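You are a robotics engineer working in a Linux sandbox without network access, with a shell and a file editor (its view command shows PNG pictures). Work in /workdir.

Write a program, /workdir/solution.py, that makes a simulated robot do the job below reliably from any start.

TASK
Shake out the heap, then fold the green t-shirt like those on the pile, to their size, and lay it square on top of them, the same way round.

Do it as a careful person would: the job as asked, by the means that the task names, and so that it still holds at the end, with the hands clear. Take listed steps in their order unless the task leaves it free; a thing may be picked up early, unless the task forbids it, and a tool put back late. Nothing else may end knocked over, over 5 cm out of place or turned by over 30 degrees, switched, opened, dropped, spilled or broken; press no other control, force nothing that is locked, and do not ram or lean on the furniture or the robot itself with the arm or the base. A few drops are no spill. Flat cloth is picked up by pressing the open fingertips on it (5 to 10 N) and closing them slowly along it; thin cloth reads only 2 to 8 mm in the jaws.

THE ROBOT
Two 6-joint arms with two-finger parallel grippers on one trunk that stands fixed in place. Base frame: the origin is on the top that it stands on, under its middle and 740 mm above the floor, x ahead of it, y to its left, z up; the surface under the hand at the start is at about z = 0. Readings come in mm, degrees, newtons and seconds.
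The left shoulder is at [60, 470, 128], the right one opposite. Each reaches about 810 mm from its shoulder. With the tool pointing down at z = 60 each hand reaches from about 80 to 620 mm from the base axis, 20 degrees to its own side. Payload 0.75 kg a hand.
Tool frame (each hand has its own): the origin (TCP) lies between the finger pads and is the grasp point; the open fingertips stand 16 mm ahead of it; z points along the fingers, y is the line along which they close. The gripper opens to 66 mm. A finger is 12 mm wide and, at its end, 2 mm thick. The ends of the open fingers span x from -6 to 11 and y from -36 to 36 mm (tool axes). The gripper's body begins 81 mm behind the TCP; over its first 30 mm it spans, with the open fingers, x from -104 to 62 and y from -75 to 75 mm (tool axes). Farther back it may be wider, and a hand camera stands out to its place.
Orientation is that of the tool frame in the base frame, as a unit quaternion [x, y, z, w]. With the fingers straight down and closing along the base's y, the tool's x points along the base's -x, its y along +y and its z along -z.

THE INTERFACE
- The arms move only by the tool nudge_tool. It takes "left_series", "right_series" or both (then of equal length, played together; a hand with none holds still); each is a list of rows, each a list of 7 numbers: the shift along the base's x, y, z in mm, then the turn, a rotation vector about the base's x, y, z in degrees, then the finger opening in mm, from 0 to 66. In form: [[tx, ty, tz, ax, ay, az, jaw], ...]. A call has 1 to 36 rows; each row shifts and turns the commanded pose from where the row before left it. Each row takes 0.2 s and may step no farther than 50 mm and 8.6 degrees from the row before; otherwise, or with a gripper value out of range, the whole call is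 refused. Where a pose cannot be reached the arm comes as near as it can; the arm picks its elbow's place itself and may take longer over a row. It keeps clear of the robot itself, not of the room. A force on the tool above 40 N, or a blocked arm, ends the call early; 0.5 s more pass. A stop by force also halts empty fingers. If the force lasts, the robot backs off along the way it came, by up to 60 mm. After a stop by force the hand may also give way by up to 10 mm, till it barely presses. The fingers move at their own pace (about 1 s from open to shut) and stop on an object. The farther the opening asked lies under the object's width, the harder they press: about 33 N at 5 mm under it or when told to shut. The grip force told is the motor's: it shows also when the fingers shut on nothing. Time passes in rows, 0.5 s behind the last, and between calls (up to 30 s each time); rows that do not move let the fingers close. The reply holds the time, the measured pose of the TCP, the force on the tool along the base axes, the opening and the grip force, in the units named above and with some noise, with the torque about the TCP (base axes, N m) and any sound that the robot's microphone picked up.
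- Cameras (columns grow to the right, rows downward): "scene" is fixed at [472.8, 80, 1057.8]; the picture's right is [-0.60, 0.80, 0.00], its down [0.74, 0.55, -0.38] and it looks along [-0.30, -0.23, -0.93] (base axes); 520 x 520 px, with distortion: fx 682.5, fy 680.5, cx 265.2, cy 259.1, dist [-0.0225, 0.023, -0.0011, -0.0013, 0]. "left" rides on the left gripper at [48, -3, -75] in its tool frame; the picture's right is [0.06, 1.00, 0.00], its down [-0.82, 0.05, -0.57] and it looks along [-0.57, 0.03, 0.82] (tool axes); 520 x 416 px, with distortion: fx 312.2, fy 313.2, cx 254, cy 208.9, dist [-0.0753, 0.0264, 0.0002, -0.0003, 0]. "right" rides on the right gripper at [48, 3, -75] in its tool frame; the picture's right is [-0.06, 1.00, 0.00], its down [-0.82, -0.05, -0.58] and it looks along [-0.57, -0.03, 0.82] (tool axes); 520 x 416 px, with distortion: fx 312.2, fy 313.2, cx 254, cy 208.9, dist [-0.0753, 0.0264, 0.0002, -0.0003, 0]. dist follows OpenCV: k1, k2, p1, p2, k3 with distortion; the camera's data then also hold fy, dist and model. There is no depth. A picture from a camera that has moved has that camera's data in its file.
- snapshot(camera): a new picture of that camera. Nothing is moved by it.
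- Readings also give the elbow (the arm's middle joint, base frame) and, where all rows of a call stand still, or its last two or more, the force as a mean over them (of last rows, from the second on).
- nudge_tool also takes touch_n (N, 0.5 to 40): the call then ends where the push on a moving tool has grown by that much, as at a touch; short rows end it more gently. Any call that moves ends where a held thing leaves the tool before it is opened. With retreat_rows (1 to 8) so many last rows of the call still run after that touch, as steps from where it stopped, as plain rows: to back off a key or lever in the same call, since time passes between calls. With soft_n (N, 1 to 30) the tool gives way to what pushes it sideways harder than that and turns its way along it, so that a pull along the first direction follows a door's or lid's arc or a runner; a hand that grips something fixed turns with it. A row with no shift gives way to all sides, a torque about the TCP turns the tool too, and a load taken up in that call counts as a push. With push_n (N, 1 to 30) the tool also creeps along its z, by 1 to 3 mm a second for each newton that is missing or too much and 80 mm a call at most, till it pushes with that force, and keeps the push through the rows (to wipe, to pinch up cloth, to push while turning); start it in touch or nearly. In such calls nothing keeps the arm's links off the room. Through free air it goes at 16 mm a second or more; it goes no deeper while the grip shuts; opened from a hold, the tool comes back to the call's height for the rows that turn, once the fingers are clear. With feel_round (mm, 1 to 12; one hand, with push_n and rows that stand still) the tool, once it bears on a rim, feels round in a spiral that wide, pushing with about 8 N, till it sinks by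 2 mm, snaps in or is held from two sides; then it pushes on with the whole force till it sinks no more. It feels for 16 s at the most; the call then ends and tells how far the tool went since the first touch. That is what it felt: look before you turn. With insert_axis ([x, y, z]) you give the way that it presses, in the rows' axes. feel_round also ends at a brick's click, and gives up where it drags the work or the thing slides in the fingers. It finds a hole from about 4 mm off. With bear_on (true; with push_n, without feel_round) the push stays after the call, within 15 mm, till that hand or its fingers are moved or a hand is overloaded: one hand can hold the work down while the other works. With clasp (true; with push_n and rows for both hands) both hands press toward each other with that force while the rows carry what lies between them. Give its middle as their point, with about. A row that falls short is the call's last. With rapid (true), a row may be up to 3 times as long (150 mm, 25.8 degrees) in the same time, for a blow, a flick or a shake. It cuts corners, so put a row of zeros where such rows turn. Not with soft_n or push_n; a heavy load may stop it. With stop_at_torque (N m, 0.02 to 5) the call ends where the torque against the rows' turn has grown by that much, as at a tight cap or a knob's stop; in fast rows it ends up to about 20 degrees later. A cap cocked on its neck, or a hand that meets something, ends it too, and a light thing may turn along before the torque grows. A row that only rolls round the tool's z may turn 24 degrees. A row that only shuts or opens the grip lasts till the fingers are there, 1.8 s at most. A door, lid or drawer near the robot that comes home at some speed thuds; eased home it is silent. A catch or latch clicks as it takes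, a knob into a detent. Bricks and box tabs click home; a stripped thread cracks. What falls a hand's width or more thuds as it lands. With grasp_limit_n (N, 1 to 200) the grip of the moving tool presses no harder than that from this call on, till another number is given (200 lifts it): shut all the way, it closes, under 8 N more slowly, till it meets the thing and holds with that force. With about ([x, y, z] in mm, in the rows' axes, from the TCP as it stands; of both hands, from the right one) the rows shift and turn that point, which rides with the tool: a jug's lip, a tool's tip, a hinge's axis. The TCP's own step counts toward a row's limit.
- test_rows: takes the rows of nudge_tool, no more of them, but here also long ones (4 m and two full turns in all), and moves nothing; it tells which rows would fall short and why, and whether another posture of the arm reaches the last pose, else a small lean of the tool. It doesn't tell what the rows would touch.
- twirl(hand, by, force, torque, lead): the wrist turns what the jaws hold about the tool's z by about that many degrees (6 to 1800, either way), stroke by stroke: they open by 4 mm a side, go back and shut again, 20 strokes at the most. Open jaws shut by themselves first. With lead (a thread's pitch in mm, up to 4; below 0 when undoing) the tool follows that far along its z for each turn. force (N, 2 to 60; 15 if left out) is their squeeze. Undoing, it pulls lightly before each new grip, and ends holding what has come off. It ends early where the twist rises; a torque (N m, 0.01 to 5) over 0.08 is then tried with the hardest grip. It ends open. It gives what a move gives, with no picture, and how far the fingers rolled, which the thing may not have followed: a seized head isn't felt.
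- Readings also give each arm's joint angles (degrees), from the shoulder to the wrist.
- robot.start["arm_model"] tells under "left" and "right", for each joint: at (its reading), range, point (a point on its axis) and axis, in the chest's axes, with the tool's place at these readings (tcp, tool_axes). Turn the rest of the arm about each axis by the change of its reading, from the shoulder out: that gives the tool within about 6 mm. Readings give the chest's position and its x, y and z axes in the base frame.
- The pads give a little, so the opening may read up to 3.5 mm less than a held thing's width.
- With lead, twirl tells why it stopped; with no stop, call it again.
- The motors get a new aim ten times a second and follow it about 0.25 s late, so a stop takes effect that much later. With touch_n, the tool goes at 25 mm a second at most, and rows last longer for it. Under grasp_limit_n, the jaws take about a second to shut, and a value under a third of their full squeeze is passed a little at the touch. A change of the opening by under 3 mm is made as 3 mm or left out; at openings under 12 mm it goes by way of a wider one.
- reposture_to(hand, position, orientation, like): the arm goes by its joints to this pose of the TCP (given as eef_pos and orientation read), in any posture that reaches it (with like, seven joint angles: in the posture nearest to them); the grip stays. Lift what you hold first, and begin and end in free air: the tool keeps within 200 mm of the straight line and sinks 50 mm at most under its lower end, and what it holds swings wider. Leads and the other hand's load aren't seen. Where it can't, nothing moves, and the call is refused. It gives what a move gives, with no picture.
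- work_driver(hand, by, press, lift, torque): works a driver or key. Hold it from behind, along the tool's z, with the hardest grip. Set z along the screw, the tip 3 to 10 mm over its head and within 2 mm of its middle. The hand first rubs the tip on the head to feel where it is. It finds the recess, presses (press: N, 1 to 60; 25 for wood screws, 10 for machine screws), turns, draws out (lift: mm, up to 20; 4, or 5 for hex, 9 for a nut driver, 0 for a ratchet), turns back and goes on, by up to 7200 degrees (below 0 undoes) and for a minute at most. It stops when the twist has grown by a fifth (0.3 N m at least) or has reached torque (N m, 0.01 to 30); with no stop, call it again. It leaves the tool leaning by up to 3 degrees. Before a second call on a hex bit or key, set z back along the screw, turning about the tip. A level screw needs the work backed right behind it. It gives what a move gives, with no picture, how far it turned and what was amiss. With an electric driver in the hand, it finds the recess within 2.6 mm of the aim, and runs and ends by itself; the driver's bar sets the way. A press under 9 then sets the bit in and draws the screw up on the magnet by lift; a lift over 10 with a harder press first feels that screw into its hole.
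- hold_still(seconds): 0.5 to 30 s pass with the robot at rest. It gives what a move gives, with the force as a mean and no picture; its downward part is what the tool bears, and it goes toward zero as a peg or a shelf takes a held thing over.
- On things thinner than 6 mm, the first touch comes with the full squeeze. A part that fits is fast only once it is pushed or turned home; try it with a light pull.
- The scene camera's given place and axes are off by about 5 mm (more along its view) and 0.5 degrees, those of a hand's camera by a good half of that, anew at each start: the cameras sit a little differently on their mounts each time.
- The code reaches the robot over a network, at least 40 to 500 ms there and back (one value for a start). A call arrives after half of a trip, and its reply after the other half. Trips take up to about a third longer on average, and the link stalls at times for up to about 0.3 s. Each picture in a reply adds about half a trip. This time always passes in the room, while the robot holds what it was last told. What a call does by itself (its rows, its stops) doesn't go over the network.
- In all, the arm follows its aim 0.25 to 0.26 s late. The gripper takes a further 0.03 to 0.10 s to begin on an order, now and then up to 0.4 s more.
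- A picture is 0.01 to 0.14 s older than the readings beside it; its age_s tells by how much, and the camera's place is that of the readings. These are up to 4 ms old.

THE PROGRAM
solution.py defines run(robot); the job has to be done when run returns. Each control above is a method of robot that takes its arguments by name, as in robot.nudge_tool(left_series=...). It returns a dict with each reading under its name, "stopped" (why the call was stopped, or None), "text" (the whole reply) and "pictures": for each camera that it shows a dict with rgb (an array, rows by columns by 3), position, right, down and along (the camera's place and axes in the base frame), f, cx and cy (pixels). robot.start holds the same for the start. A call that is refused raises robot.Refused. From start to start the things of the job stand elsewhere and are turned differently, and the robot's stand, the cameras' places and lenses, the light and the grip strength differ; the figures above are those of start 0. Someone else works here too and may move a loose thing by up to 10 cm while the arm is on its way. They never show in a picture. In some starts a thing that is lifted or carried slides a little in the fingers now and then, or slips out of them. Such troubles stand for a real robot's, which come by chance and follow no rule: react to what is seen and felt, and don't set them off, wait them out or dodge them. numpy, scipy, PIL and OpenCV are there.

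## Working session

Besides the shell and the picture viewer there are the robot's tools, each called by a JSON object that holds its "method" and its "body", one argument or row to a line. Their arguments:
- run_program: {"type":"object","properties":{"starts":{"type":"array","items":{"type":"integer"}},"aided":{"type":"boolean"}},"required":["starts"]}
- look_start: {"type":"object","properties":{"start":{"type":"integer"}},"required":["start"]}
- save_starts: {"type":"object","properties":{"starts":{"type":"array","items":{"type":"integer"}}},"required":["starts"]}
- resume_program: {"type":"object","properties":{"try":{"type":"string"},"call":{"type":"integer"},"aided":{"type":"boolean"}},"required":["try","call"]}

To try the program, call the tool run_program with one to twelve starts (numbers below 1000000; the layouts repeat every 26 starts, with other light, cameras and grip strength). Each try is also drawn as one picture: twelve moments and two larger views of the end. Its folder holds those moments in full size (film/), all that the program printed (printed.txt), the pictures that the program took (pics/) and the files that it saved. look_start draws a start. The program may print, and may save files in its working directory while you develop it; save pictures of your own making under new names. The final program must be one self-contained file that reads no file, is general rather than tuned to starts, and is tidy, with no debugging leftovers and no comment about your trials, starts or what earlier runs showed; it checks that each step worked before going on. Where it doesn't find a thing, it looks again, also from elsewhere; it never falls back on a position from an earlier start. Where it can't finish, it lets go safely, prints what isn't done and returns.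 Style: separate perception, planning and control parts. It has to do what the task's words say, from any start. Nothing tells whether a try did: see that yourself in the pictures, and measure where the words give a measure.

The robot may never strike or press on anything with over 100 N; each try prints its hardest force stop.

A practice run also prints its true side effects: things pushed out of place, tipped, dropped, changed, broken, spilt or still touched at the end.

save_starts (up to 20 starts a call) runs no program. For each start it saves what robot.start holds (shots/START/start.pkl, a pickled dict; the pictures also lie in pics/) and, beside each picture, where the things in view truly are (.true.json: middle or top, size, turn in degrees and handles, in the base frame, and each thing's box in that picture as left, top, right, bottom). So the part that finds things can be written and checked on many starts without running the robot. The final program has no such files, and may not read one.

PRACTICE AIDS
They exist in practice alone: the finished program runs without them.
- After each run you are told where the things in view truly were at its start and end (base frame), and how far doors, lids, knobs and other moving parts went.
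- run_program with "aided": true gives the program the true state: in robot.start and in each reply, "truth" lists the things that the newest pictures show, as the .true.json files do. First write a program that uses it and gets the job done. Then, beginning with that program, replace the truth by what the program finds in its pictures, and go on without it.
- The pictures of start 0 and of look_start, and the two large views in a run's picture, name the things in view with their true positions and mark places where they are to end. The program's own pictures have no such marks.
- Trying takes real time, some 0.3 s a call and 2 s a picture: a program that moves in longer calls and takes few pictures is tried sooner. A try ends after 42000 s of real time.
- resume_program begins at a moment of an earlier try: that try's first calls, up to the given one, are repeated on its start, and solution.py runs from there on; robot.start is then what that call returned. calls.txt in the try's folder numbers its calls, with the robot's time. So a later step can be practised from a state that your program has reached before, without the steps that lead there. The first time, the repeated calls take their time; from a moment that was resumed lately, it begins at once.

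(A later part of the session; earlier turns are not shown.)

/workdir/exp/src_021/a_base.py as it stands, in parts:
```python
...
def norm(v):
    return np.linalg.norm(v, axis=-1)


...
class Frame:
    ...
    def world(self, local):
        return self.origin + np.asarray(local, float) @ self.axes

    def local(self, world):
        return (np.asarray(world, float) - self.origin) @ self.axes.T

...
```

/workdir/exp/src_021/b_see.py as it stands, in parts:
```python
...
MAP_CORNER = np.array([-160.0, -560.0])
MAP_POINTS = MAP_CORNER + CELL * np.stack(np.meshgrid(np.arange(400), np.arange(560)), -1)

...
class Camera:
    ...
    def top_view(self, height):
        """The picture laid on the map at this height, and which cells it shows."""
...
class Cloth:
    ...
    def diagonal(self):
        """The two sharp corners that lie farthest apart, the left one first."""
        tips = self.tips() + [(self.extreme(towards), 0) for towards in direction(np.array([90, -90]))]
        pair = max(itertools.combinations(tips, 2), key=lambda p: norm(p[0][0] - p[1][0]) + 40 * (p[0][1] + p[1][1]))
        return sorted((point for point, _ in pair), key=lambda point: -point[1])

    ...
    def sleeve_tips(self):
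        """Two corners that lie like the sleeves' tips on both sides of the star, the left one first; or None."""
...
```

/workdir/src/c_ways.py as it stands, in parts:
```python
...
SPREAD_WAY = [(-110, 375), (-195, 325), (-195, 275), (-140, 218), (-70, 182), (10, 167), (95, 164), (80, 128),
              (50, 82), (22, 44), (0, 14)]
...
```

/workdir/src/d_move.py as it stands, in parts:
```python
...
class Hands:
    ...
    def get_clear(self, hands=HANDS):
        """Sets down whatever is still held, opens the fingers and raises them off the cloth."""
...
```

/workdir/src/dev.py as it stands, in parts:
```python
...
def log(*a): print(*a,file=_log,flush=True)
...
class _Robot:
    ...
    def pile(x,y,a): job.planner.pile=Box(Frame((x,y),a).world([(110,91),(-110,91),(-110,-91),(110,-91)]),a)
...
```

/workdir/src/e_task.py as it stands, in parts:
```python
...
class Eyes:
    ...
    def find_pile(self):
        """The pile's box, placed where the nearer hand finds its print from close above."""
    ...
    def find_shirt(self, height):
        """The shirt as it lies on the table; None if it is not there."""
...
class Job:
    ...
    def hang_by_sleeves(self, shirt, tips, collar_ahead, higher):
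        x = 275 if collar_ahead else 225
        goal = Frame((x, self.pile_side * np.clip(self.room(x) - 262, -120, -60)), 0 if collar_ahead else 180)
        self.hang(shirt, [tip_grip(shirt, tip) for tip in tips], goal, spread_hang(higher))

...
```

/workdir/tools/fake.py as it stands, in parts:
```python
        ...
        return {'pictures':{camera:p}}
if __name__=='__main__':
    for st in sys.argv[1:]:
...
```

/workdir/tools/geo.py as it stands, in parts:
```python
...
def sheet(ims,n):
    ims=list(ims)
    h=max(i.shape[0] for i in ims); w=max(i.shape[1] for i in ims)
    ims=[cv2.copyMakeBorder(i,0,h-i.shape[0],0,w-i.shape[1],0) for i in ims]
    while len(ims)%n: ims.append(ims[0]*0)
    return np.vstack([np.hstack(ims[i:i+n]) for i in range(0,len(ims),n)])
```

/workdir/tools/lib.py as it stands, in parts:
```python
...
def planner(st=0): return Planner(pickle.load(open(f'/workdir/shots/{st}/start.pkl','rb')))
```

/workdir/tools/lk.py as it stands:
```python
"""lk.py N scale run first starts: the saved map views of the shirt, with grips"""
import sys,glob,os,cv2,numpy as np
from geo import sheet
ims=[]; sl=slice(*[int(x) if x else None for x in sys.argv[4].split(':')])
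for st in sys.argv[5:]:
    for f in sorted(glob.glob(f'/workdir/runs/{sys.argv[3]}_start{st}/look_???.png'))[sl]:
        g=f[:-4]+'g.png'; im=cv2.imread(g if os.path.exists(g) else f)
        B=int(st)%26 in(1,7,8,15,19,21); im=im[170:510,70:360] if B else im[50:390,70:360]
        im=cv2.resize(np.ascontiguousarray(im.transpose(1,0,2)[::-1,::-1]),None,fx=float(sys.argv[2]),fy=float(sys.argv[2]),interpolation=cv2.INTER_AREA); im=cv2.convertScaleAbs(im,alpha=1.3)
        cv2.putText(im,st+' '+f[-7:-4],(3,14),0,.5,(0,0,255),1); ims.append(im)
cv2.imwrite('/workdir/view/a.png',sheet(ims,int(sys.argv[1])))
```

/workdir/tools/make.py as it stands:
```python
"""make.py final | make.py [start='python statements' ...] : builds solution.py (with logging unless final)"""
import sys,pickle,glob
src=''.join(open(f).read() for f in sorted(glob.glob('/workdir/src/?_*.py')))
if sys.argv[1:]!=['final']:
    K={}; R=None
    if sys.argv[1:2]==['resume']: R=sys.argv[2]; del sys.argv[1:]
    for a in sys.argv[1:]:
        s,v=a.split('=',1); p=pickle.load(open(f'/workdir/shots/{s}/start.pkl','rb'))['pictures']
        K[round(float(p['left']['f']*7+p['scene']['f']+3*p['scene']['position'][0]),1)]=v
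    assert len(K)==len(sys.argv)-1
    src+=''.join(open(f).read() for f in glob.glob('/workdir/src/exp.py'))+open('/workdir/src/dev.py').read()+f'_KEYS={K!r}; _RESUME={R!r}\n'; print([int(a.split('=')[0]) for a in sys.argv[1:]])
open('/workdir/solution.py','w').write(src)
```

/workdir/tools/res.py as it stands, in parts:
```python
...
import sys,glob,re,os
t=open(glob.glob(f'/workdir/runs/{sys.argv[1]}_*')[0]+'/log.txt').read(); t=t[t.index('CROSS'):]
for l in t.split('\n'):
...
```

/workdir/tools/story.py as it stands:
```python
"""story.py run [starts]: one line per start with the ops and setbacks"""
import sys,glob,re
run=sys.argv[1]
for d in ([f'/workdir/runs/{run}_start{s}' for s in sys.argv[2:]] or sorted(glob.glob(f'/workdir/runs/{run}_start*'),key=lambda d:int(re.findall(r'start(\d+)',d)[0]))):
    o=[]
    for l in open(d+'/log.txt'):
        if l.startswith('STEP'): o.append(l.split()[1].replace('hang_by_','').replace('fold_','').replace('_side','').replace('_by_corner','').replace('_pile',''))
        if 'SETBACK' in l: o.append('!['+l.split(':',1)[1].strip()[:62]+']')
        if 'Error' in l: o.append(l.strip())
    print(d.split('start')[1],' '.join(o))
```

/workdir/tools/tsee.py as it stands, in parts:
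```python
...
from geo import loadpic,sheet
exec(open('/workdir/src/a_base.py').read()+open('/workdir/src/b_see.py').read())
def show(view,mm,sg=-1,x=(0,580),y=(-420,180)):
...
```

```bash
cd /workdir/tools && cat geo.py | head -40; ls ../runs/024_start19/pics | head -60 | tr '\n' ' '; cat > pair.py <<'E'
"""pair.py run starts: bare pile and last look, from the hand, at board level"""
import sys,re,json,glob,cv2,numpy as np
from geo import sheet
G={}; exec(open('/workdir/src/a_base.py').read()+open('/workdir/src/b_see.py').read(),G)
def cam(d,n):
    f=sorted(glob.glob(f'{d}/pics/{n:03d}_*.png'))[0]; j=json.load(open(f[:-4]+'.json')); j['rgb']=cv2.imread(f)[...,::-1]; return G['Camera'](j,'scene' not in f)
def pairs(d):
    t=open(d+'/log.txt').read(); out=[]
    for m in re.finditer(r'TOP #(\d+)',t):
        p=list(re.finditer(r'PILE #(\d+) \((\[.*?\]), (-?[\d.]+)',t[:m.start()]))[-1]; out.append((int(p[1]),int(m[1]),G['Frame'](eval(p[2]),float(p[3]))))
    return out
if __name__=='__main__':
    ims=[]
    for s in sys.argv[2:]:
        d=f'/workdir/runs/{sys.argv[1]}_start{s}'; a,b,F=pairs(d)[0]
        A,B=np.meshgrid(np.arange(180,-180,-1.),np.arange(180,-180,-1.),indexing='ij'); G['MAP_POINTS']=F.world(np.dstack([A,B]))
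        ca,cb=cam(d,a),cam(d,b); print(s,a,b,F.local(ca.position[:2]).round(),ca.position[2].round(),(cb.position-ca.position).round(1))
        x,y=(c.top_view(8)[0][...,::-1].copy() for c in (ca,cb)); y[cv2.Canny(cv2.GaussianBlur(x,(0,0),1.2),30,70)>0]=(0,0,255); cv2.putText(y,s,(3,14),0,.5,(255,0,0),1); ims.append(y)
    cv2.imwrite('/workdir/view/a.png',sheet(ims,4))
E
python pair.py 024 1 4 7 8 11 14 18 19
```

```text
import numpy as np, cv2, json, pickle
def project(p, P):
    P=np.asarray(P,float)-np.asarray(p['position'])
    z=P@np.asarray(p['along']); x=P@np.asarray(p['right'])/z; y=P@np.asarray(p['down'])/z
    k1,k2,p1,p2,k3=p['dist']; r2=x*x+y*y; g=1+k1*r2+k2*r2**2+k3*r2**3
    u=p['cx']+p['f']*(x*g+2*p1*x*y+p2*(r2+2*x*x)); v=p['cy']+p['fy']*(y*g+p1*(r2+2*y*y)+2*p2*x*y)
    u=np.where((z>0)&(r2<2.5),u,-1e4)
    return np.stack([u,v],-1)
def topdown(p,z=0,xr=(-300,750),yr=(-750,750),mm=3,grid=True):
    xs=np.arange(xr[1],xr[0],-mm); ys=np.arange(yr[1],yr[0],-mm)
    X,Y=np.meshgrid(xs,ys,indexing='ij')
    uv=project(p,np.stack([X,Y,X*0+z],-1)).astype(np.float32)
    im=cv2.remap(p['rgb'][:,:,::-1].copy(),uv[...,0],uv[...,1],cv2.INTER_CUBIC)
    if grid:
        o=im.copy()
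        for x in range(-1000,1000,100):
            r=int((xr[1]-x)/mm); cv2.line(o,(0,r),(im.shape[1],r),(255,0,0) if x else (0,0,255),1); cv2.putText(im,str(x),(0,r),0,0.35,(0,255,255),1)
            c=int((yr[1]-x)/mm); cv2.line(o,(c,0),(c,im.shape[0]),(255,0,0) if x else (0,0,255),1); cv2.putText(im,str(x),(c,10),0,0.35,(0,255,255),1)
        im=cv2.addWeighted(im,.75,o,.25,0)
    return im
def loadpic(path):
    p=json.load(open(path.replace('.png','.json'))); p['rgb']=cv2.imread(path)[:,:,::-1].copy()
    return p
def sheet(ims,n):
    ims=list(ims)
    h=max(i.shape[0] for i in ims); w=max(i.shape[1] for i in ims)
    ims=[cv2.copyMakeBorder(i,0,h-i.shape[0],0,w-i.shape[1],0) for i in ims]
    while len(ims)%n: ims.append(ims[0]*0)
    return np.vstack([np.hstack(ims[i:i+n]) for i in range(0,len(ims),n)])
000_left.json 000_left.png 000_right.json 000_right.png 000_scene.json 000_scene.png 002_scene.json 002_scene.png 005_right.json 005_right.png 007_right.json 007_right.png 010_scene.json 010_scene.png 014_left.json 014_left.png 015_right.json 015_right.png 033_scene.json 033_scene.png 037_left.json 037_left.png 038_right.json 038_right.png 054_scene.json 054_scene.png 058_left.json 058_left.png 059_right.json 059_right.png 071_right.json 071_right.png 074_right.json 074_right.png 077_right.json 077_right.png 079_scene.json 079_scene.png 083_left.json 083_left.png 084_right.json 084_right.png 093_scene.json 093_scene.png 095_scene.json 095_scene.png 097_scene.json 097_scene.png 099_scene.json 099_scene.png 101_scene.json 101_scene.png 103_scene.json 103_scene.png 106_scene.json 106_scene.png 110_right.json 110_right.png 113_scene.json 113_scene.png Traceback (most recent call last):
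  File "/workdir/tools/pair.py", line 17, in <module>
    ca,cb=cam(d,a),cam(d,b); print(s,a,b,F.local(ca.position[:2]).round(),ca.position[2].round(),(cb.position-ca.position).round(1))
          ~~~^^^^^
  File "/workdir/tools/pair.py", line 6, in cam
    f=sorted(glob.glob(f'{d}/pics/{n:03d}_*.png'))[0]; j=json.load(open(f[:-4]+'.json')); j['rgb']=cv2.imread(f)[...,::-1]; return G['Camera'](j,'scene' not in f)
      ~~~~~~~~~~~~~~~~~~~~~~~~~~~~~~~~~~~~~~~~~~~~^^^
IndexError: list index out of range
```

View /workdir/view/a.png

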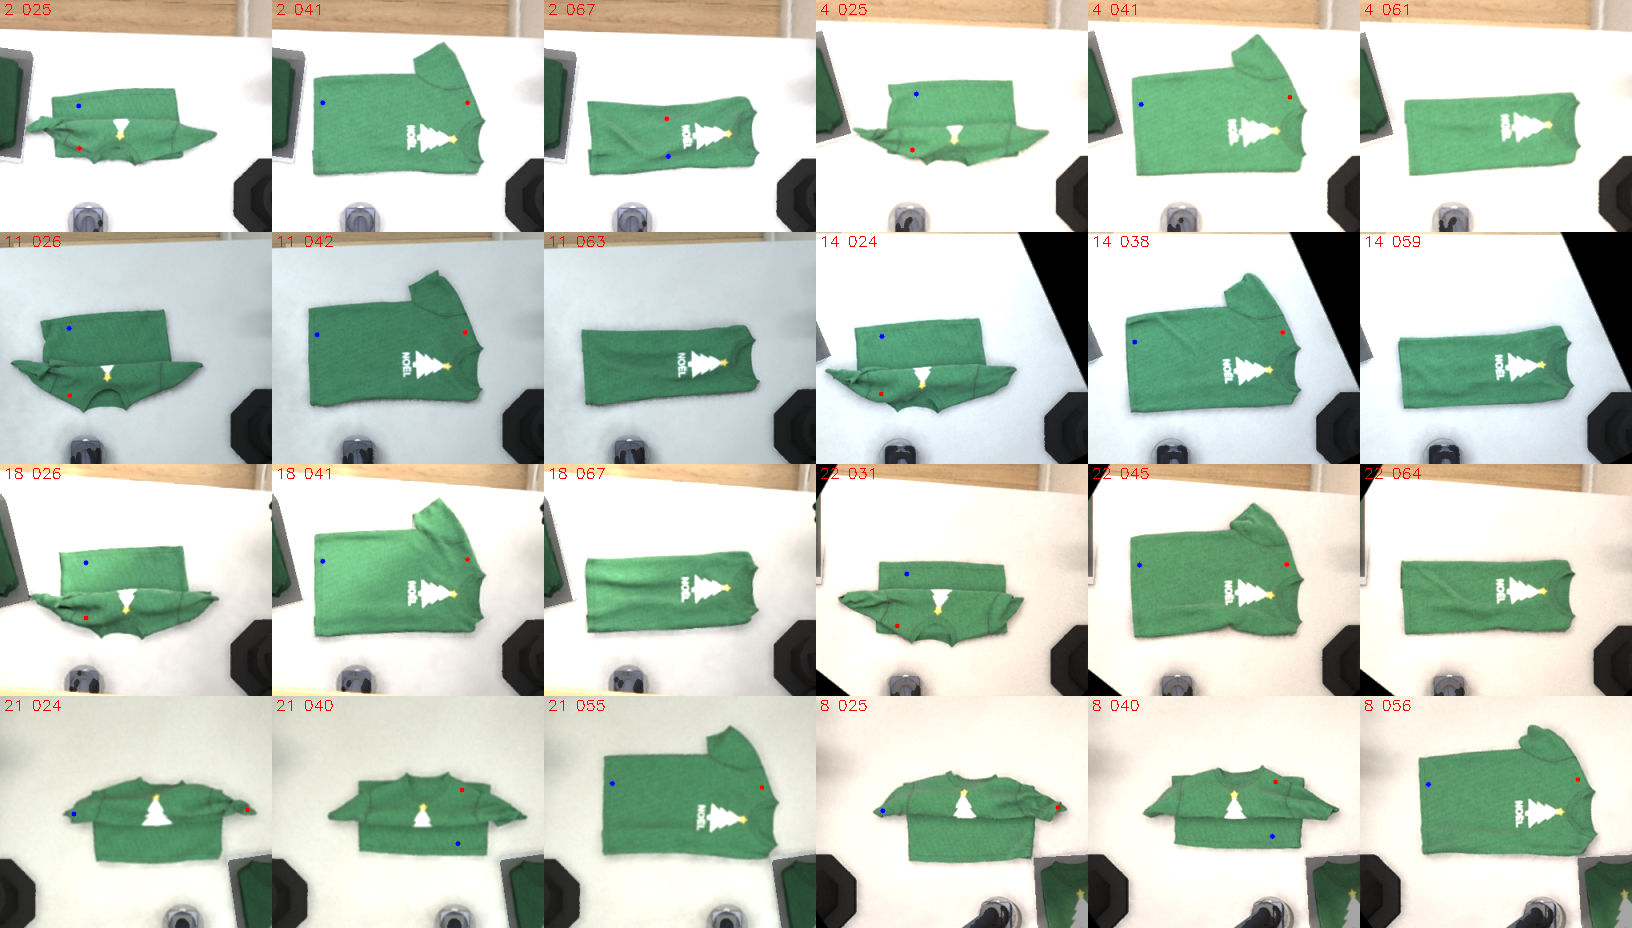

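```bash
cd /workdir/tools && cat > pair.py <<'E'
"""pair.py run starts: bare pile and last look, from the hand, at board level"""
import sys,re,json,glob,cv2,numpy as np
from geo import sheet
G={}; exec(open('/workdir/src/a_base.py').read()+open('/workdir/src/b_see.py').read(),G)
def cam(f):
    j=json.load(open(f[:-4]+'.json')); j['rgb']=cv2.imread(f)[...,::-1]; return G['Camera'](j,'scene' not in f)
def pair(d):
    t=open(d+'/log.txt').read(); p=list(re.finditer(r'PILE #(\d+) \((\[.*?\]), (-?[\d.]+), (\[.*?\])',t[:t.index('TOP #')]))[-1]
    C=[cam(f) for f in sorted(glob.glob(d+'/pics/*t.png'))]; b=C[-1]
    a=[c for c in C[:-1] if np.linalg.norm(c.position-b.position)<30][-1]
    F=G['Frame'](eval(p[2]),float(p[3])); F.size=np.array(eval(p[4])); return a,b,F
if __name__=='__main__':
    ims=[]
    for s in sys.argv[2:]:
        ca,cb,F=pair(f'/workdir/runs/{sys.argv[1]}_start{s}')
        A,B=np.meshgrid(np.arange(180,-180,-1.),np.arange(180,-180,-1.),indexing='ij'); G['MAP_POINTS']=F.world(np.dstack([A,B]))
        print(s,F.local(ca.position[:2]).round(),ca.position[2].round(),(cb.position-ca.position).round(1))
        x,y=(c.top_view(8)[0][...,::-1].copy() for c in (ca,cb)); y[cv2.Canny(cv2.GaussianBlur(x,(0,0),1.2),30,70)>0]=(0,0,255); cv2.putText(y,s,(3,14),0,.5,(255,0,0),1); ims.append(y)
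    cv2.imwrite('/workdir/view/a.png',sheet(ims,4))
E
python pair.py 024 1 4 7 8 11 14 18 19
```

```text
1 [-15. 100.] 443.0 [ 1.9 -4.1  1.1]
4 [ 4. 11.] 440.0 [ 0.2  1.5 -3.8]
7 [-64.  59.] 442.0 [ 2.7 -4.8 -3.7]
8 [-3. 64.] 444.0 [-0.7 -0.3 -4.1]
11 [-26.  28.] 446.0 [  5.3   3.1 -10.2]
14 [41. 70.] 453.0 [  3.3  -3.8 -15.1]
18 [ 73. -79.] 449.0 [ 4.   0.4 -3.6]
19 [24. 80.] 444.0 [-1.6 -2.3  0.1]
```

View /workdir/view/a.png

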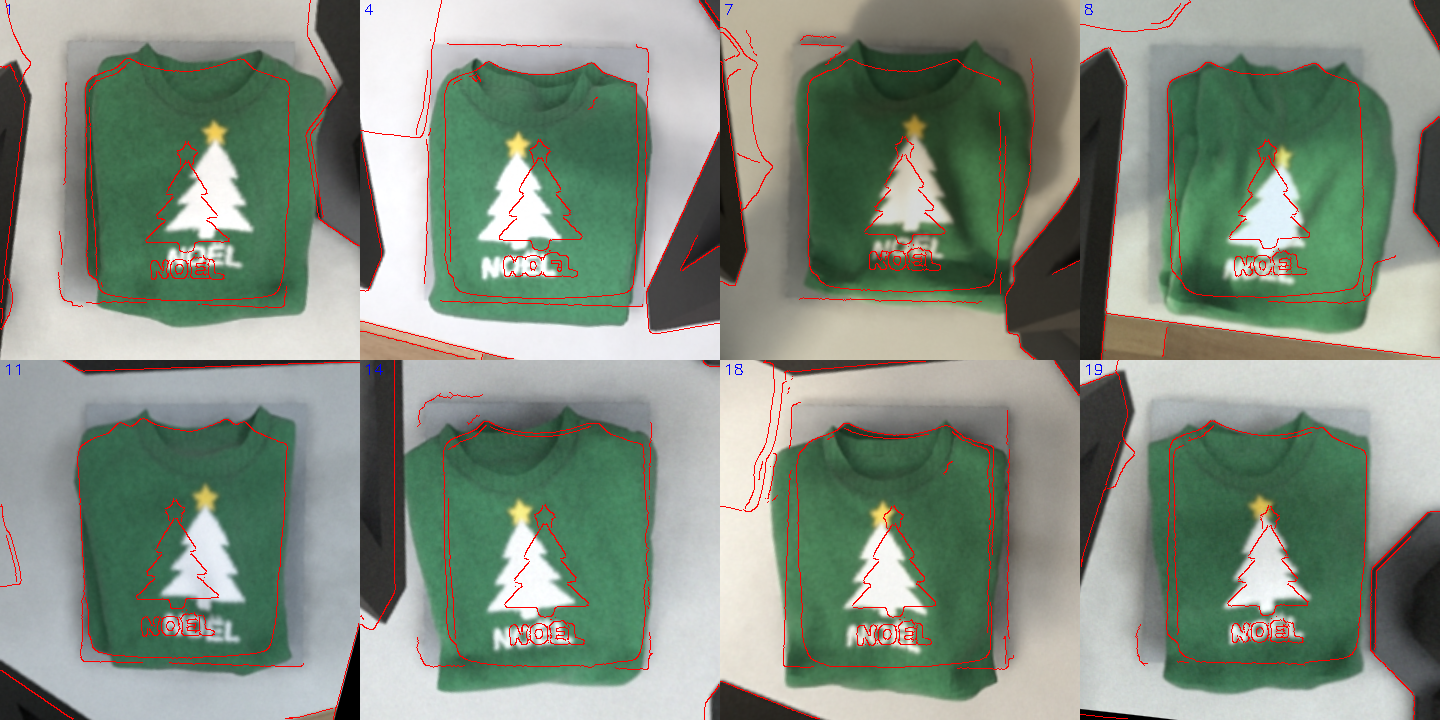

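```bash
cd /workdir/tools && cat > zf.py <<'E'
import sys,glob,re,numpy as np
R=[]
for run in sys.argv[1:]:
  for d in glob.glob(f'/workdir/runs/{run}_start*'):
    t=open(d+'/log.txt').read()
    for m in re.finditer(r'tee own (\[.*\]) neck (\[.*?\]) open.*\nSTEP fold_first_side\n((?:(?!STEP).*\n)*)(.*\n.*\n.*\n.*)',t):
        o=np.array(eval(m[1])); n=np.array(eval(m[2])); L=np.linalg.norm((o[:2].mean(0)-n)[:2]); b=m[3]
        w=[re.findall(r' w(\d+\.\d)',l) for l in b.split('\n') if l.startswith(('  shut','carry'))]
        F=[re.findall(r'F\[-?\d+,(-?\d+)',l) for l in b.split('\n') if l.startswith('carry')][:1]
        R.append((round(L),run+'/'+d.split('start')[1],' '.join('|'.join(x) for x in w),'F'+'|'.join(F[0]) if F else '','SLIP' if 'slipped' in b else 'SB' if 'SETBACK' in b else 'BAD' if 'straight' in m[4] else ''))
for r in sorted(R): print(*r)
E
python zf.py 020 021 022 023 024
```

```text
168 024/2 3.4|6.1 3.4|3.4 3.4|3.4 F-6|1 
170 021/6 4.4|3.2 3.9|2.9 3.9|2.7 F-1|-7 
175 024/10 0.0|4.4 1.6 1.8 2.1|2.8 2.1|2.8 F-34|28 BAD
181 021/10 3.7|3.0 3.5|2.8 3.5|2.8 F1|-5 
182 021/13 4.9|3.8  SB
185 024/8 4.1|4.3 3.6|3.6 3.6|3.6 F-2|7 
189 021/22 4.2|4.2  SB
189 024/21 5.2|4.0 4.7|3.4 4.7|3.4 F2|8 
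189 024/22 4.5|3.1 4.2|2.8 3.9|2.8 F-3|-1 
189 024/7 3.6|3.9 3.4|3.6 3.4|3.6 F0|4 
194 024/4 3.9|4.2 3.9|3.4 3.9|3.4 F-7|1 
195 021/16 4.1|5.0 3.6|2.4 3.6|2.4 F0|-5 
196 021/1 4.0|3.6 3.6|3.6 3.6|3.2 F-2|8 
196 024/19 4.2|3.8 3.7|3.8 3.5|3.8 F1|7 
200 021/19 4.0|5.0 3.7|4.2 3.7|4.8 F-2|7 
201 024/1 3.2|5.0 3.2|3.6 3.2|3.6 F2|8 
206 021/8 4.1|4.8 3.6|3.8 3.6|3.8 F0|8 
209 024/14 3.4|4.1 2.9|3.2 2.9|3.1 F-7|2 
210 024/18 6.2|4.3 2.8|3.4 2.8|3.4 F-2|-1 
211 021/0 4.2|3.4 3.4|3.4 3.4|3.4 F5|4 
216 021/41 4.0|6.6 4.0|3.6 4.0|3.6 F1|7 
219 021/13 8.1|3.5 2.9|3.2 2.9|3.2 F0|-3 
221 021/25 4.3|3.6 3.8|3.4 3.6|3.1 F2|-1 
225 024/11 3.7|3.4 3.7|3.4 3.4|3.4 F-6|1 
231 021/3 3.5|4.5 3.1|3.8 3.1|3.8 F0|-6 
```

```bash
cd /workdir/tools && python story.py 021; python story.py 020; for s in 13 22; do grep -v "blocked\|plan cost" ../runs/021_start$s/log.txt | awk '/STEP fold_first/{f++} f==1 && n++<9' | cut -c1-200 | sed 's/, /,/g'; done; python lk.py 6 0.8 021 1:7 13 22
```

```text
0 sleeves first second stack push pat pat push
1 sleeves sleeves first second stack pat pat ![a pose was out of reach]
3 sleeves first second stack push pat pat push
6 sleeves first second stack push push pat pat push
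8 sleeves first second stack pat pat
10 sleeves first second ![a pose was out of reach] recover ![a pose was out of reach] recover ![a pose was out of reach] recover ![a pose was out of reach] recover ![a pose was out of reach]
13 sleeves first ![stopped in row 14 (left hand): the held thing left the tool; t] recover drag sleeves sleeves first second
16 sleeves sleeves first second stack push pat pat push
19 sleeves first second stack pat pat
22 sleeves first ![stopped in row 15 (left hand): the held thing left the tool; t] recover drag drag diagonal drag
25 sleeves first second stack push pat pat push
41 sleeves first second stack pat pat ![a pose was out of reach]
1 
2 ![the cloth slipped out of the fingers]
5 
7 ![the cloth slipped out of the fingers] ![stopped in row 9 (left hand): the held thing left the tool; th] ![stopped in row 13 (left hand): the held thing left the tool; t] ![stopped in row 14 (left hand): the held thing left the tool; t] ![stopped in row 3 (left hand): the held thing left the tool; th]
9 
12 
15 
17 
20 
22 ![the shirt lies out of reach]
23 
24 
STEP fold_first_side
PLAN_HANG ([142,-88],180.0,0)
  offset #33 [156,43] [-9,15] exp [0,0] agree 0.99 [131,-56,2]
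  offset #34 [288,29] [-4,9] exp [-4,3] agree 0.97 [131,-56,2]
settle #36 t62.6 w862 | r [161,30,10] c[169,27,10,-3,0,0] F[-1,4,13] w40.0 | l [295,20,-2] c[299,21,8,1,0,-44] F[-8,9,2] w39.7
press #37 t63.6 w891 | r [161,30,10] c[169,27,10,-3,0,0] F[-1,3,10] w39.7 | l [295,20,-2] c[299,21,8,1,0,-44] F[8,-8,7] w39.7
  shut #38 t69.2 w1119 | r [165,30,10] c[169,27,10,-3,0,0] F[0,2,9] w4.9 | l [293,20,-3] c[299,21,8,1,0,-44] F[1,3,10] w3.8
     ! stopped in row 14 (left hand): the held thing left the tool; the commanded pose is now the measured one
SETBACK in play : stopped in row 14 (left hand): the held thing left the tool; the commanded pose is now the measured one
STEP fold_first_side
PLAN_HANG ([145,-88],180.0,0)
  offset #34 [156,29] [0,-10] exp [-9,-6] agree 0.81 [137,-71,3]
  offset #35 [304,-9] [-4,-9] exp [-9,-10] agree 0.98 [137,-71,3]
settle #36 t81.5 w1004 | r [155,41,8] c[155,39,10,0,0,11] F[0,1,8] w39.8 | l [314,0,4] c[312,1,9,12,0,-33] F[3,-1,6] w40.0
press #37 t82.9 w1065 | r [155,41,8] c[155,39,10,0,0,11] F[0,1,8] w39.8 | l [314,0,4] c[312,1,9,12,0,-33] F[6,-5,11] w40.0
  shut #38 t88.8 w1356 | r [156,41,7] c[155,39,10,0,0,11] F[0,-4,9] w4.2 | l [313,-1,3] c[312,1,9,12,0,-33] F[1,1,10] w4.2
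     ! stopped in row 15 (left hand): the held thing left the tool; the commanded pose is now the measured one
SETBACK in play : stopped in row 15 (left hand): the held thing left the tool; the commanded pose is now the measured one
```

```bash
cd /workdir/tools && cat > ../src/exp.py <<'E'

_BASE=[(-110, 375), (-195, 325), (-195, 275), (-140, 218), (-70, 182), (10, 167), (95, 164)]
_ENDS={'S':[(80,128),(55,85),(42,48),(40,14)],'H':[(80,128),(50,82),(25,52),(35,34),(55,14)],'K':[(75,132),(35,92),(10,68),(30,50),(65,36),(70,14)],'O':[(80,128),(50,82),(22,44),(0,14)]}
def _lays(order):
    def do(s):
        s.hands.get_clear(); s.planner.pile=s.eyes.find_pile(); first=True
        for k in order:
            SPREAD_WAY[:]=[(x-20,z) for x,z in _BASE+_ENDS[k]]
            shirt=s.eyes.find_shirt(4); log('LAY',k)
            if first: s.hang_by_sleeves(shirt,shirt.diagonal(),s.planner.pile.along[0]>0,0)
            else: s.hang_by_sleeves(shirt,shirt.sleeve_tips() or shirt.diagonal(),s.planner.pile.along[0]>0,0)
            first=False
        s.eyes.find_shirt(4)
    Job.do=do
E
python make.py 10="_lays('SHK')" 22="_lays('HKS')" 2="_lays('KSH')" 6="_lays('HSK')" 13="_lays('KHS')" 11="_lays('SKH')" 21="_lays('KHS')" 8="_lays('HKS')" 7="_lays('SKH')"
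```

```text
[10, 22, 2, 6, 13, 11, 21, 8, 7]
```

{"method": "run_program", "body": {
  "starts": [10,22,2,6,13,11,21,8,7],
  "aided": true
}}

```text
start 10: the program ran to its end; ended at 107 s after 55 calls; force stops 0; side effects: none; picture: runs/025_start10/film.png
truly, at the start (base frame, mm): green t-shirt middle [233.0, -76.0, 32.0], its own corners (two of the hem, then the upper outer ends) [[312.0, -89.0, 1.0], [239.0, -81.0, 1.0], [207.0, 31.0, 1.0], [270.0, -163.0, 1.0]], the middle of its top edge [157.0, -36.0, 5.0], 20% lying open; folded green t-shirt middle [346.0, 314.0, 39.0], turned 88.0 degrees; folded green t-shirt middle [334.0, 309.0, 18.0], turned 85.0 degrees; pile board middle [341.0, 309.0, 4.0], turned 87.0 degrees
truly, at the end (base frame, mm): green t-shirt middle [234.0, -64.0, 12.0], its own corners (two of the hem, then the upper outer ends) [[361.0, -230.0, 2.0], [382.0, 88.0, 5.0], [172.0, 166.0, 8.0], [201.0, -283.0, 13.0]], the middle of its top edge [165.0, -58.0, 2.0], 51% lying open; folded green t-shirt middle [346.0, 314.0, 39.0], turned 88.0 degrees; folded green t-shirt middle [334.0, 309.0, 18.0], turned 85.0 degrees; pile board middle [341.0, 309.0, 4.0], turned 87.0 degrees

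start 22: the program ran to its end; ended at 133 s after 61 calls; force stops 0; side effects: none; picture: runs/025_start22/film.png
truly, at the start (base frame, mm): green t-shirt middle [232.0, -160.0, 32.0], its own corners (two of the hem, then the upper outer ends) [[311.0, -158.0, 1.0], [238.0, -164.0, 1.0], [185.0, -60.0, 1.0], [284.0, -239.0, 1.0]], the middle of its top edge [148.0, -135.0, 5.0], 20% lying open; folded green t-shirt middle [408.0, 308.0, 39.0], turned 87.0 degrees; folded green t-shirt middle [398.0, 305.0, 18.0], turned 84.0 degrees; pile board middle [402.0, 304.0, 4.0], turned 85.0 degrees
truly, at the end (base frame, mm): green t-shirt middle [235.0, -78.0, 10.0], its own corners (two of the hem, then the upper outer ends) [[367.0, -238.0, 8.0], [365.0, 80.0, 6.0], [204.0, 162.0, 15.0], [218.0, -273.0, 11.0]], the middle of its top edge [151.0, -80.0, 2.0], 53% lying open; folded green t-shirt middle [408.0, 308.0, 39.0], turned 87.0 degrees; folded green t-shirt middle [398.0, 305.0, 18.0], turned 84.0 degrees; pile board middle [402.0, 304.0, 4.0], turned 85.0 degrees

start 2: the program ran to its end; ended at 128 s after 62 calls; force stops 0; side effects: none; picture: runs/025_start2/film.png
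truly, at the start (base frame, mm): green t-shirt middle [137.0, -160.0, 32.0], its own corners (two of the hem, then the upper outer ends) [[216.0, -147.0, 1.0], [145.0, -163.0, 1.0], [79.0, -67.0, 1.0], [200.0, -231.0, 1.0]], the middle of its top edge [52.0, -146.0, 5.0], 21% lying open; folded green t-shirt middle [293.0, 265.0, 39.0], turned 84.0 degrees; folded green t-shirt middle [283.0, 266.0, 18.0], turned 82.0 degrees; pile board middle [287.0, 261.0, 4.0], turned 83.0 degrees
truly, at the end (base frame, mm): green t-shirt middle [231.0, -100.0, 13.0], its own corners (two of the hem, then the upper outer ends) [[343.0, -260.0, 9.0], [349.0, 56.0, 5.0], [205.0, 134.0, 10.0], [205.0, -328.0, 10.0]], the middle of its top edge [175.0, -92.0, 15.0], 44% lying open; folded green t-shirt middle [293.0, 265.0, 39.0], turned 84.0 degrees; folded green t-shirt middle [283.0, 266.0, 18.0], turned 82.0 degrees; pile board middle [287.0, 261.0, 4.0], turned 83.0 degrees

start 6: the program ran to its end; ended at 125 s after 60 calls; force stops 0; side effects: none; picture: runs/025_start6/film.png
truly, at the start (base frame, mm): green t-shirt middle [230.0, -170.0, 32.0], its own corners (two of the hem, then the upper outer ends) [[309.0, -176.0, 1.0], [237.0, -175.0, 1.0], [195.0, -66.0, 1.0], [274.0, -254.0, 1.0]], the middle of its top edge [150.0, -136.0, 5.0], 21% lying open; folded green t-shirt middle [288.0, 268.0, 39.0], turned 112.0 degrees; folded green t-shirt middle [280.0, 257.0, 18.0], turned 109.0 degrees; pile board middle [285.0, 261.0, 4.0], turned 110.0 degrees
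truly, at the end (base frame, mm): green t-shirt middle [229.0, -127.0, 9.0], its own corners (two of the hem, then the upper outer ends) [[360.0, -289.0, 3.0], [363.0, 30.0, 2.0], [164.0, 97.0, 8.0], [198.0, -357.0, 8.0]], the middle of its top edge [140.0, -121.0, 2.0], 53% lying open; folded green t-shirt middle [288.0, 268.0, 39.0], turned 112.0 degrees; folded green t-shirt middle [280.0, 257.0, 18.0], turned 109.0 degrees; pile board middle [285.0, 261.0, 4.0], turned 110.0 degrees

start 13: the program ran to its end; ended at 124 s after 64 calls; force stops 0; side effects: none; picture: runs/025_start13/film.png
truly, at the start (base frame, mm): green t-shirt middle [239.0, -58.0, 32.0], its own corners (two of the hem, then the upper outer ends) [[317.0, -67.0, 1.0], [245.0, -63.0, 1.0], [206.0, 47.0, 1.0], [280.0, -143.0, 1.0]], the middle of its top edge [160.0, -22.0, 5.0], 21% lying open; folded green t-shirt middle [306.0, 324.0, 39.0], turned 108.0 degrees; folded green t-shirt middle [297.0, 311.0, 18.0], turned 106.0 degrees; pile board middle [302.0, 318.0, 4.0], turned 107.0 degrees
truly, at the end (base frame, mm): green t-shirt middle [230.0, -76.0, 12.0], its own corners (two of the hem, then the upper outer ends) [[360.0, -238.0, 7.0], [343.0, 50.0, 2.0], [189.0, 157.0, 10.0], [205.0, -296.0, 18.0]], the middle of its top edge [168.0, -63.0, 8.0], 48% lying open; folded green t-shirt middle [306.0, 324.0, 39.0], turned 108.0 degrees; folded green t-shirt middle [297.0, 311.0, 18.0], turned 106.0 degrees; pile board middle [302.0, 318.0, 4.0], turned 107.0 degrees

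start 11: the program ran to its end; ended at 114 s after 57 calls; force stops 0; side effects: none; picture: runs/025_start11/film.png
truly, at the start (base frame, mm): green t-shirt middle [201.0, -49.0, 32.0], its own corners (two of the hem, then the upper outer ends) [[278.0, -31.0, 1.0], [208.0, -51.0, 1.0], [136.0, 40.0, 1.0], [268.0, -116.0, 1.0]], the middle of its top edge [114.0, -40.0, 5.0], 20% lying open; folded green t-shirt middle [329.0, 367.0, 39.0], turned 75.0 degrees; folded green t-shirt middle [320.0, 366.0, 18.0], turned 73.0 degrees; pile board middle [323.0, 364.0, 4.0], turned 74.0 degrees
truly, at the end (base frame, mm): green t-shirt middle [223.0, -74.0, 14.0], its own corners (two of the hem, then the upper outer ends) [[335.0, -240.0, 6.0], [351.0, 79.0, 2.0], [183.0, 161.0, 14.0], [198.0, -293.0, 15.0]], the middle of its top edge [169.0, -65.0, 14.0], 44% lying open; folded green t-shirt middle [329.0, 367.0, 39.0], turned 75.0 degrees; folded green t-shirt middle [320.0, 366.0, 18.0], turned 73.0 degrees; pile board middle [323.0, 364.0, 4.0], turned 74.0 degrees

start 21: the program ran to its end; ended at 151 s after 56 calls; force stops 0; side effects: none; picture: runs/025_start21/film.png
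truly, at the start (base frame, mm): green t-shirt middle [171.0, 190.0, 32.0], its own corners (two of the hem, then the upper outer ends) [[93.0, 178.0, 1.0], [164.0, 193.0, 1.0], [230.0, 97.0, 1.0], [109.0, 262.0, 1.0]], the middle of its top edge [257.0, 176.0, 5.0], 20% lying open; advent wreath leaflet middle [301.0, -812.0, 93.0], turned -87.0 degrees; folded green t-shirt middle [53.0, -236.0, 39.0], turned -81.0 degrees
truly, at the end (base frame, mm): green t-shirt middle [254.0, 69.0, 11.0], its own corners (two of the hem, then the upper outer ends) [[128.0, 229.0, 5.0], [129.0, -88.0, 8.0], [294.0, -162.0, 14.0], [274.0, 296.0, 26.0]], the middle of its top edge [327.0, 66.0, 4.0], 49% lying open; folded green t-shirt middle [53.0, -236.0, 39.0], turned -81.0 degrees; folded green t-shirt middle [64.0, -228.0, 18.0], turned -84.0 degrees; pile board middle [57.0, -231.0, 4.0], turned -83.0 degrees; advent wreath leaflet middle [301.0, -812.0, 93.0], turned -87.0 degrees

start 8: the program ran to its end; ended at 137 s after 58 calls; force stops 0; side effects: none; picture: runs/025_start8/film.png
truly, at the start (base frame, mm): green t-shirt middle [215.0, 146.0, 32.0], its own corners (two of the hem, then the upper outer ends) [[137.0, 137.0, 1.0], [209.0, 149.0, 1.0], [271.0, 51.0, 1.0], [156.0, 219.0, 1.0]], the middle of its top edge [301.0, 129.0, 5.0], 21% lying open
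truly, at the end (base frame, mm): green t-shirt middle [262.0, 91.0, 11.0], its own corners (two of the hem, then the upper outer ends) [[144.0, 258.0, 4.0], [127.0, -58.0, 7.0], [300.0, -144.0, 7.0], [284.0, 310.0, 5.0]], the middle of its top edge [334.0, 82.0, 3.0], 48% lying open; folded green t-shirt middle [32.0, -204.0, 39.0], turned -82.0 degrees; advent wreath leaflet middle [293.0, -821.0, 93.0], turned -92.0 degrees; folded green t-shirt middle [44.0, -193.0, 18.0], turned -85.0 degrees; pile board middle [37.0, -199.0, 4.0], turned -84.0 degrees

start 7: the program ran to its end; ended at 132 s after 56 calls; force stops 0; side effects: none; picture: runs/025_start7/film.png
truly, at the start (base frame, mm): green t-shirt middle [193.0, 193.0, 32.0], its own corners (two of the hem, then the upper outer ends) [[126.0, 152.0, 1.0], [186.0, 193.0, 1.0], [284.0, 130.0, 1.0], [109.0, 235.0, 1.0]], the middle of its top edge [278.0, 213.0, 5.0], 20% lying open; folded green t-shirt middle [202.0, -261.0, 39.0], turned -96.0 degrees; folded green t-shirt middle [212.0, -261.0, 18.0], turned -98.0 degrees; pile board middle [208.0, -257.0, 4.0], turned -97.0 degrees; advent wreath leaflet middle [470.0, -788.0, 93.0], turned -83.0 degrees
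truly, at the end (base frame, mm): green t-shirt middle [261.0, 94.0, 8.0], its own corners (two of the hem, then the upper outer ends) [[145.0, 256.0, 3.0], [138.0, -60.0, 7.0], [264.0, -146.0, 11.0], [276.0, 314.0, 6.0]], the middle of its top edge [352.0, 85.0, 2.0], 51% lying open; folded green t-shirt middle [202.0, -261.0, 39.0], turned -96.0 degrees; folded green t-shirt middle [212.0, -261.0, 18.0], turned -98.0 degrees; pile board middle [208.0, -257.0, 4.0], turned -97.0 degrees; advent wreath leaflet middle [470.0, -788.0, 93.0], turned -83.0 degrees
```

```bash
cd /workdir/tools && export OMP_NUM_THREADS=1 && python - <<'E'
import glob,re,cv2,numpy as np
from geo import sheet
ims=[]
for s in (10,22,2,6,13,11,21,8,7):
    d=f'/workdir/runs/025_start{s}'; t=open(d+'/log.txt').read(); K=re.findall(r'LAY (\w)',t)
    L=[round(np.linalg.norm((np.array(eval(m[1]))[:2].mean(0)-eval(m[2]))[:2])) for m in re.finditer(r'LOOK.*\n.*tee own (\[.*\]) neck (\[.*?\]) open',t)][1:]
    print(s,list(zip(K,L)))
    for f,k,l in zip(sorted(glob.glob(d+'/look_???.png'))[1:],K,L):
        im=cv2.imread(f); B=s%26 in(1,7,8,15,19,21); im=im[180:460,120:290] if B else im[90:370,120:290]
        im=np.ascontiguousarray(im.transpose(1,0,2)[::-1,::-1]); im=cv2.convertScaleAbs(cv2.resize(im,None,fx=.9,fy=.9,interpolation=cv2.INTER_AREA),alpha=1.3); cv2.putText(im,f'{s} {k} {l}',(3,14),0,.5,(0,0,255),1); ims.append(im)
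cv2.imwrite('/workdir/view/a.png',sheet(ims,6))
E
```

```text
10 [('S', 172), ('H', 201), ('K', 207)]
22 [('H', 190), ('K', 207), ('S', 215)]
2 [('K', 155), ('S', 165), ('H', 171)]
6 [('H', 231), ('S', 226), ('K', 222)]
13 [('K', 164), ('H', 185), ('S', 186)]
11 [('S', 204), ('K', 180), ('H', 175)]
21 [('K', 186), ('H', 175), ('S', 199)]
8 [('H', 198), ('K', 179), ('S', 199)]
7 [('S', 211), ('K', 205), ('H', 211)]
```

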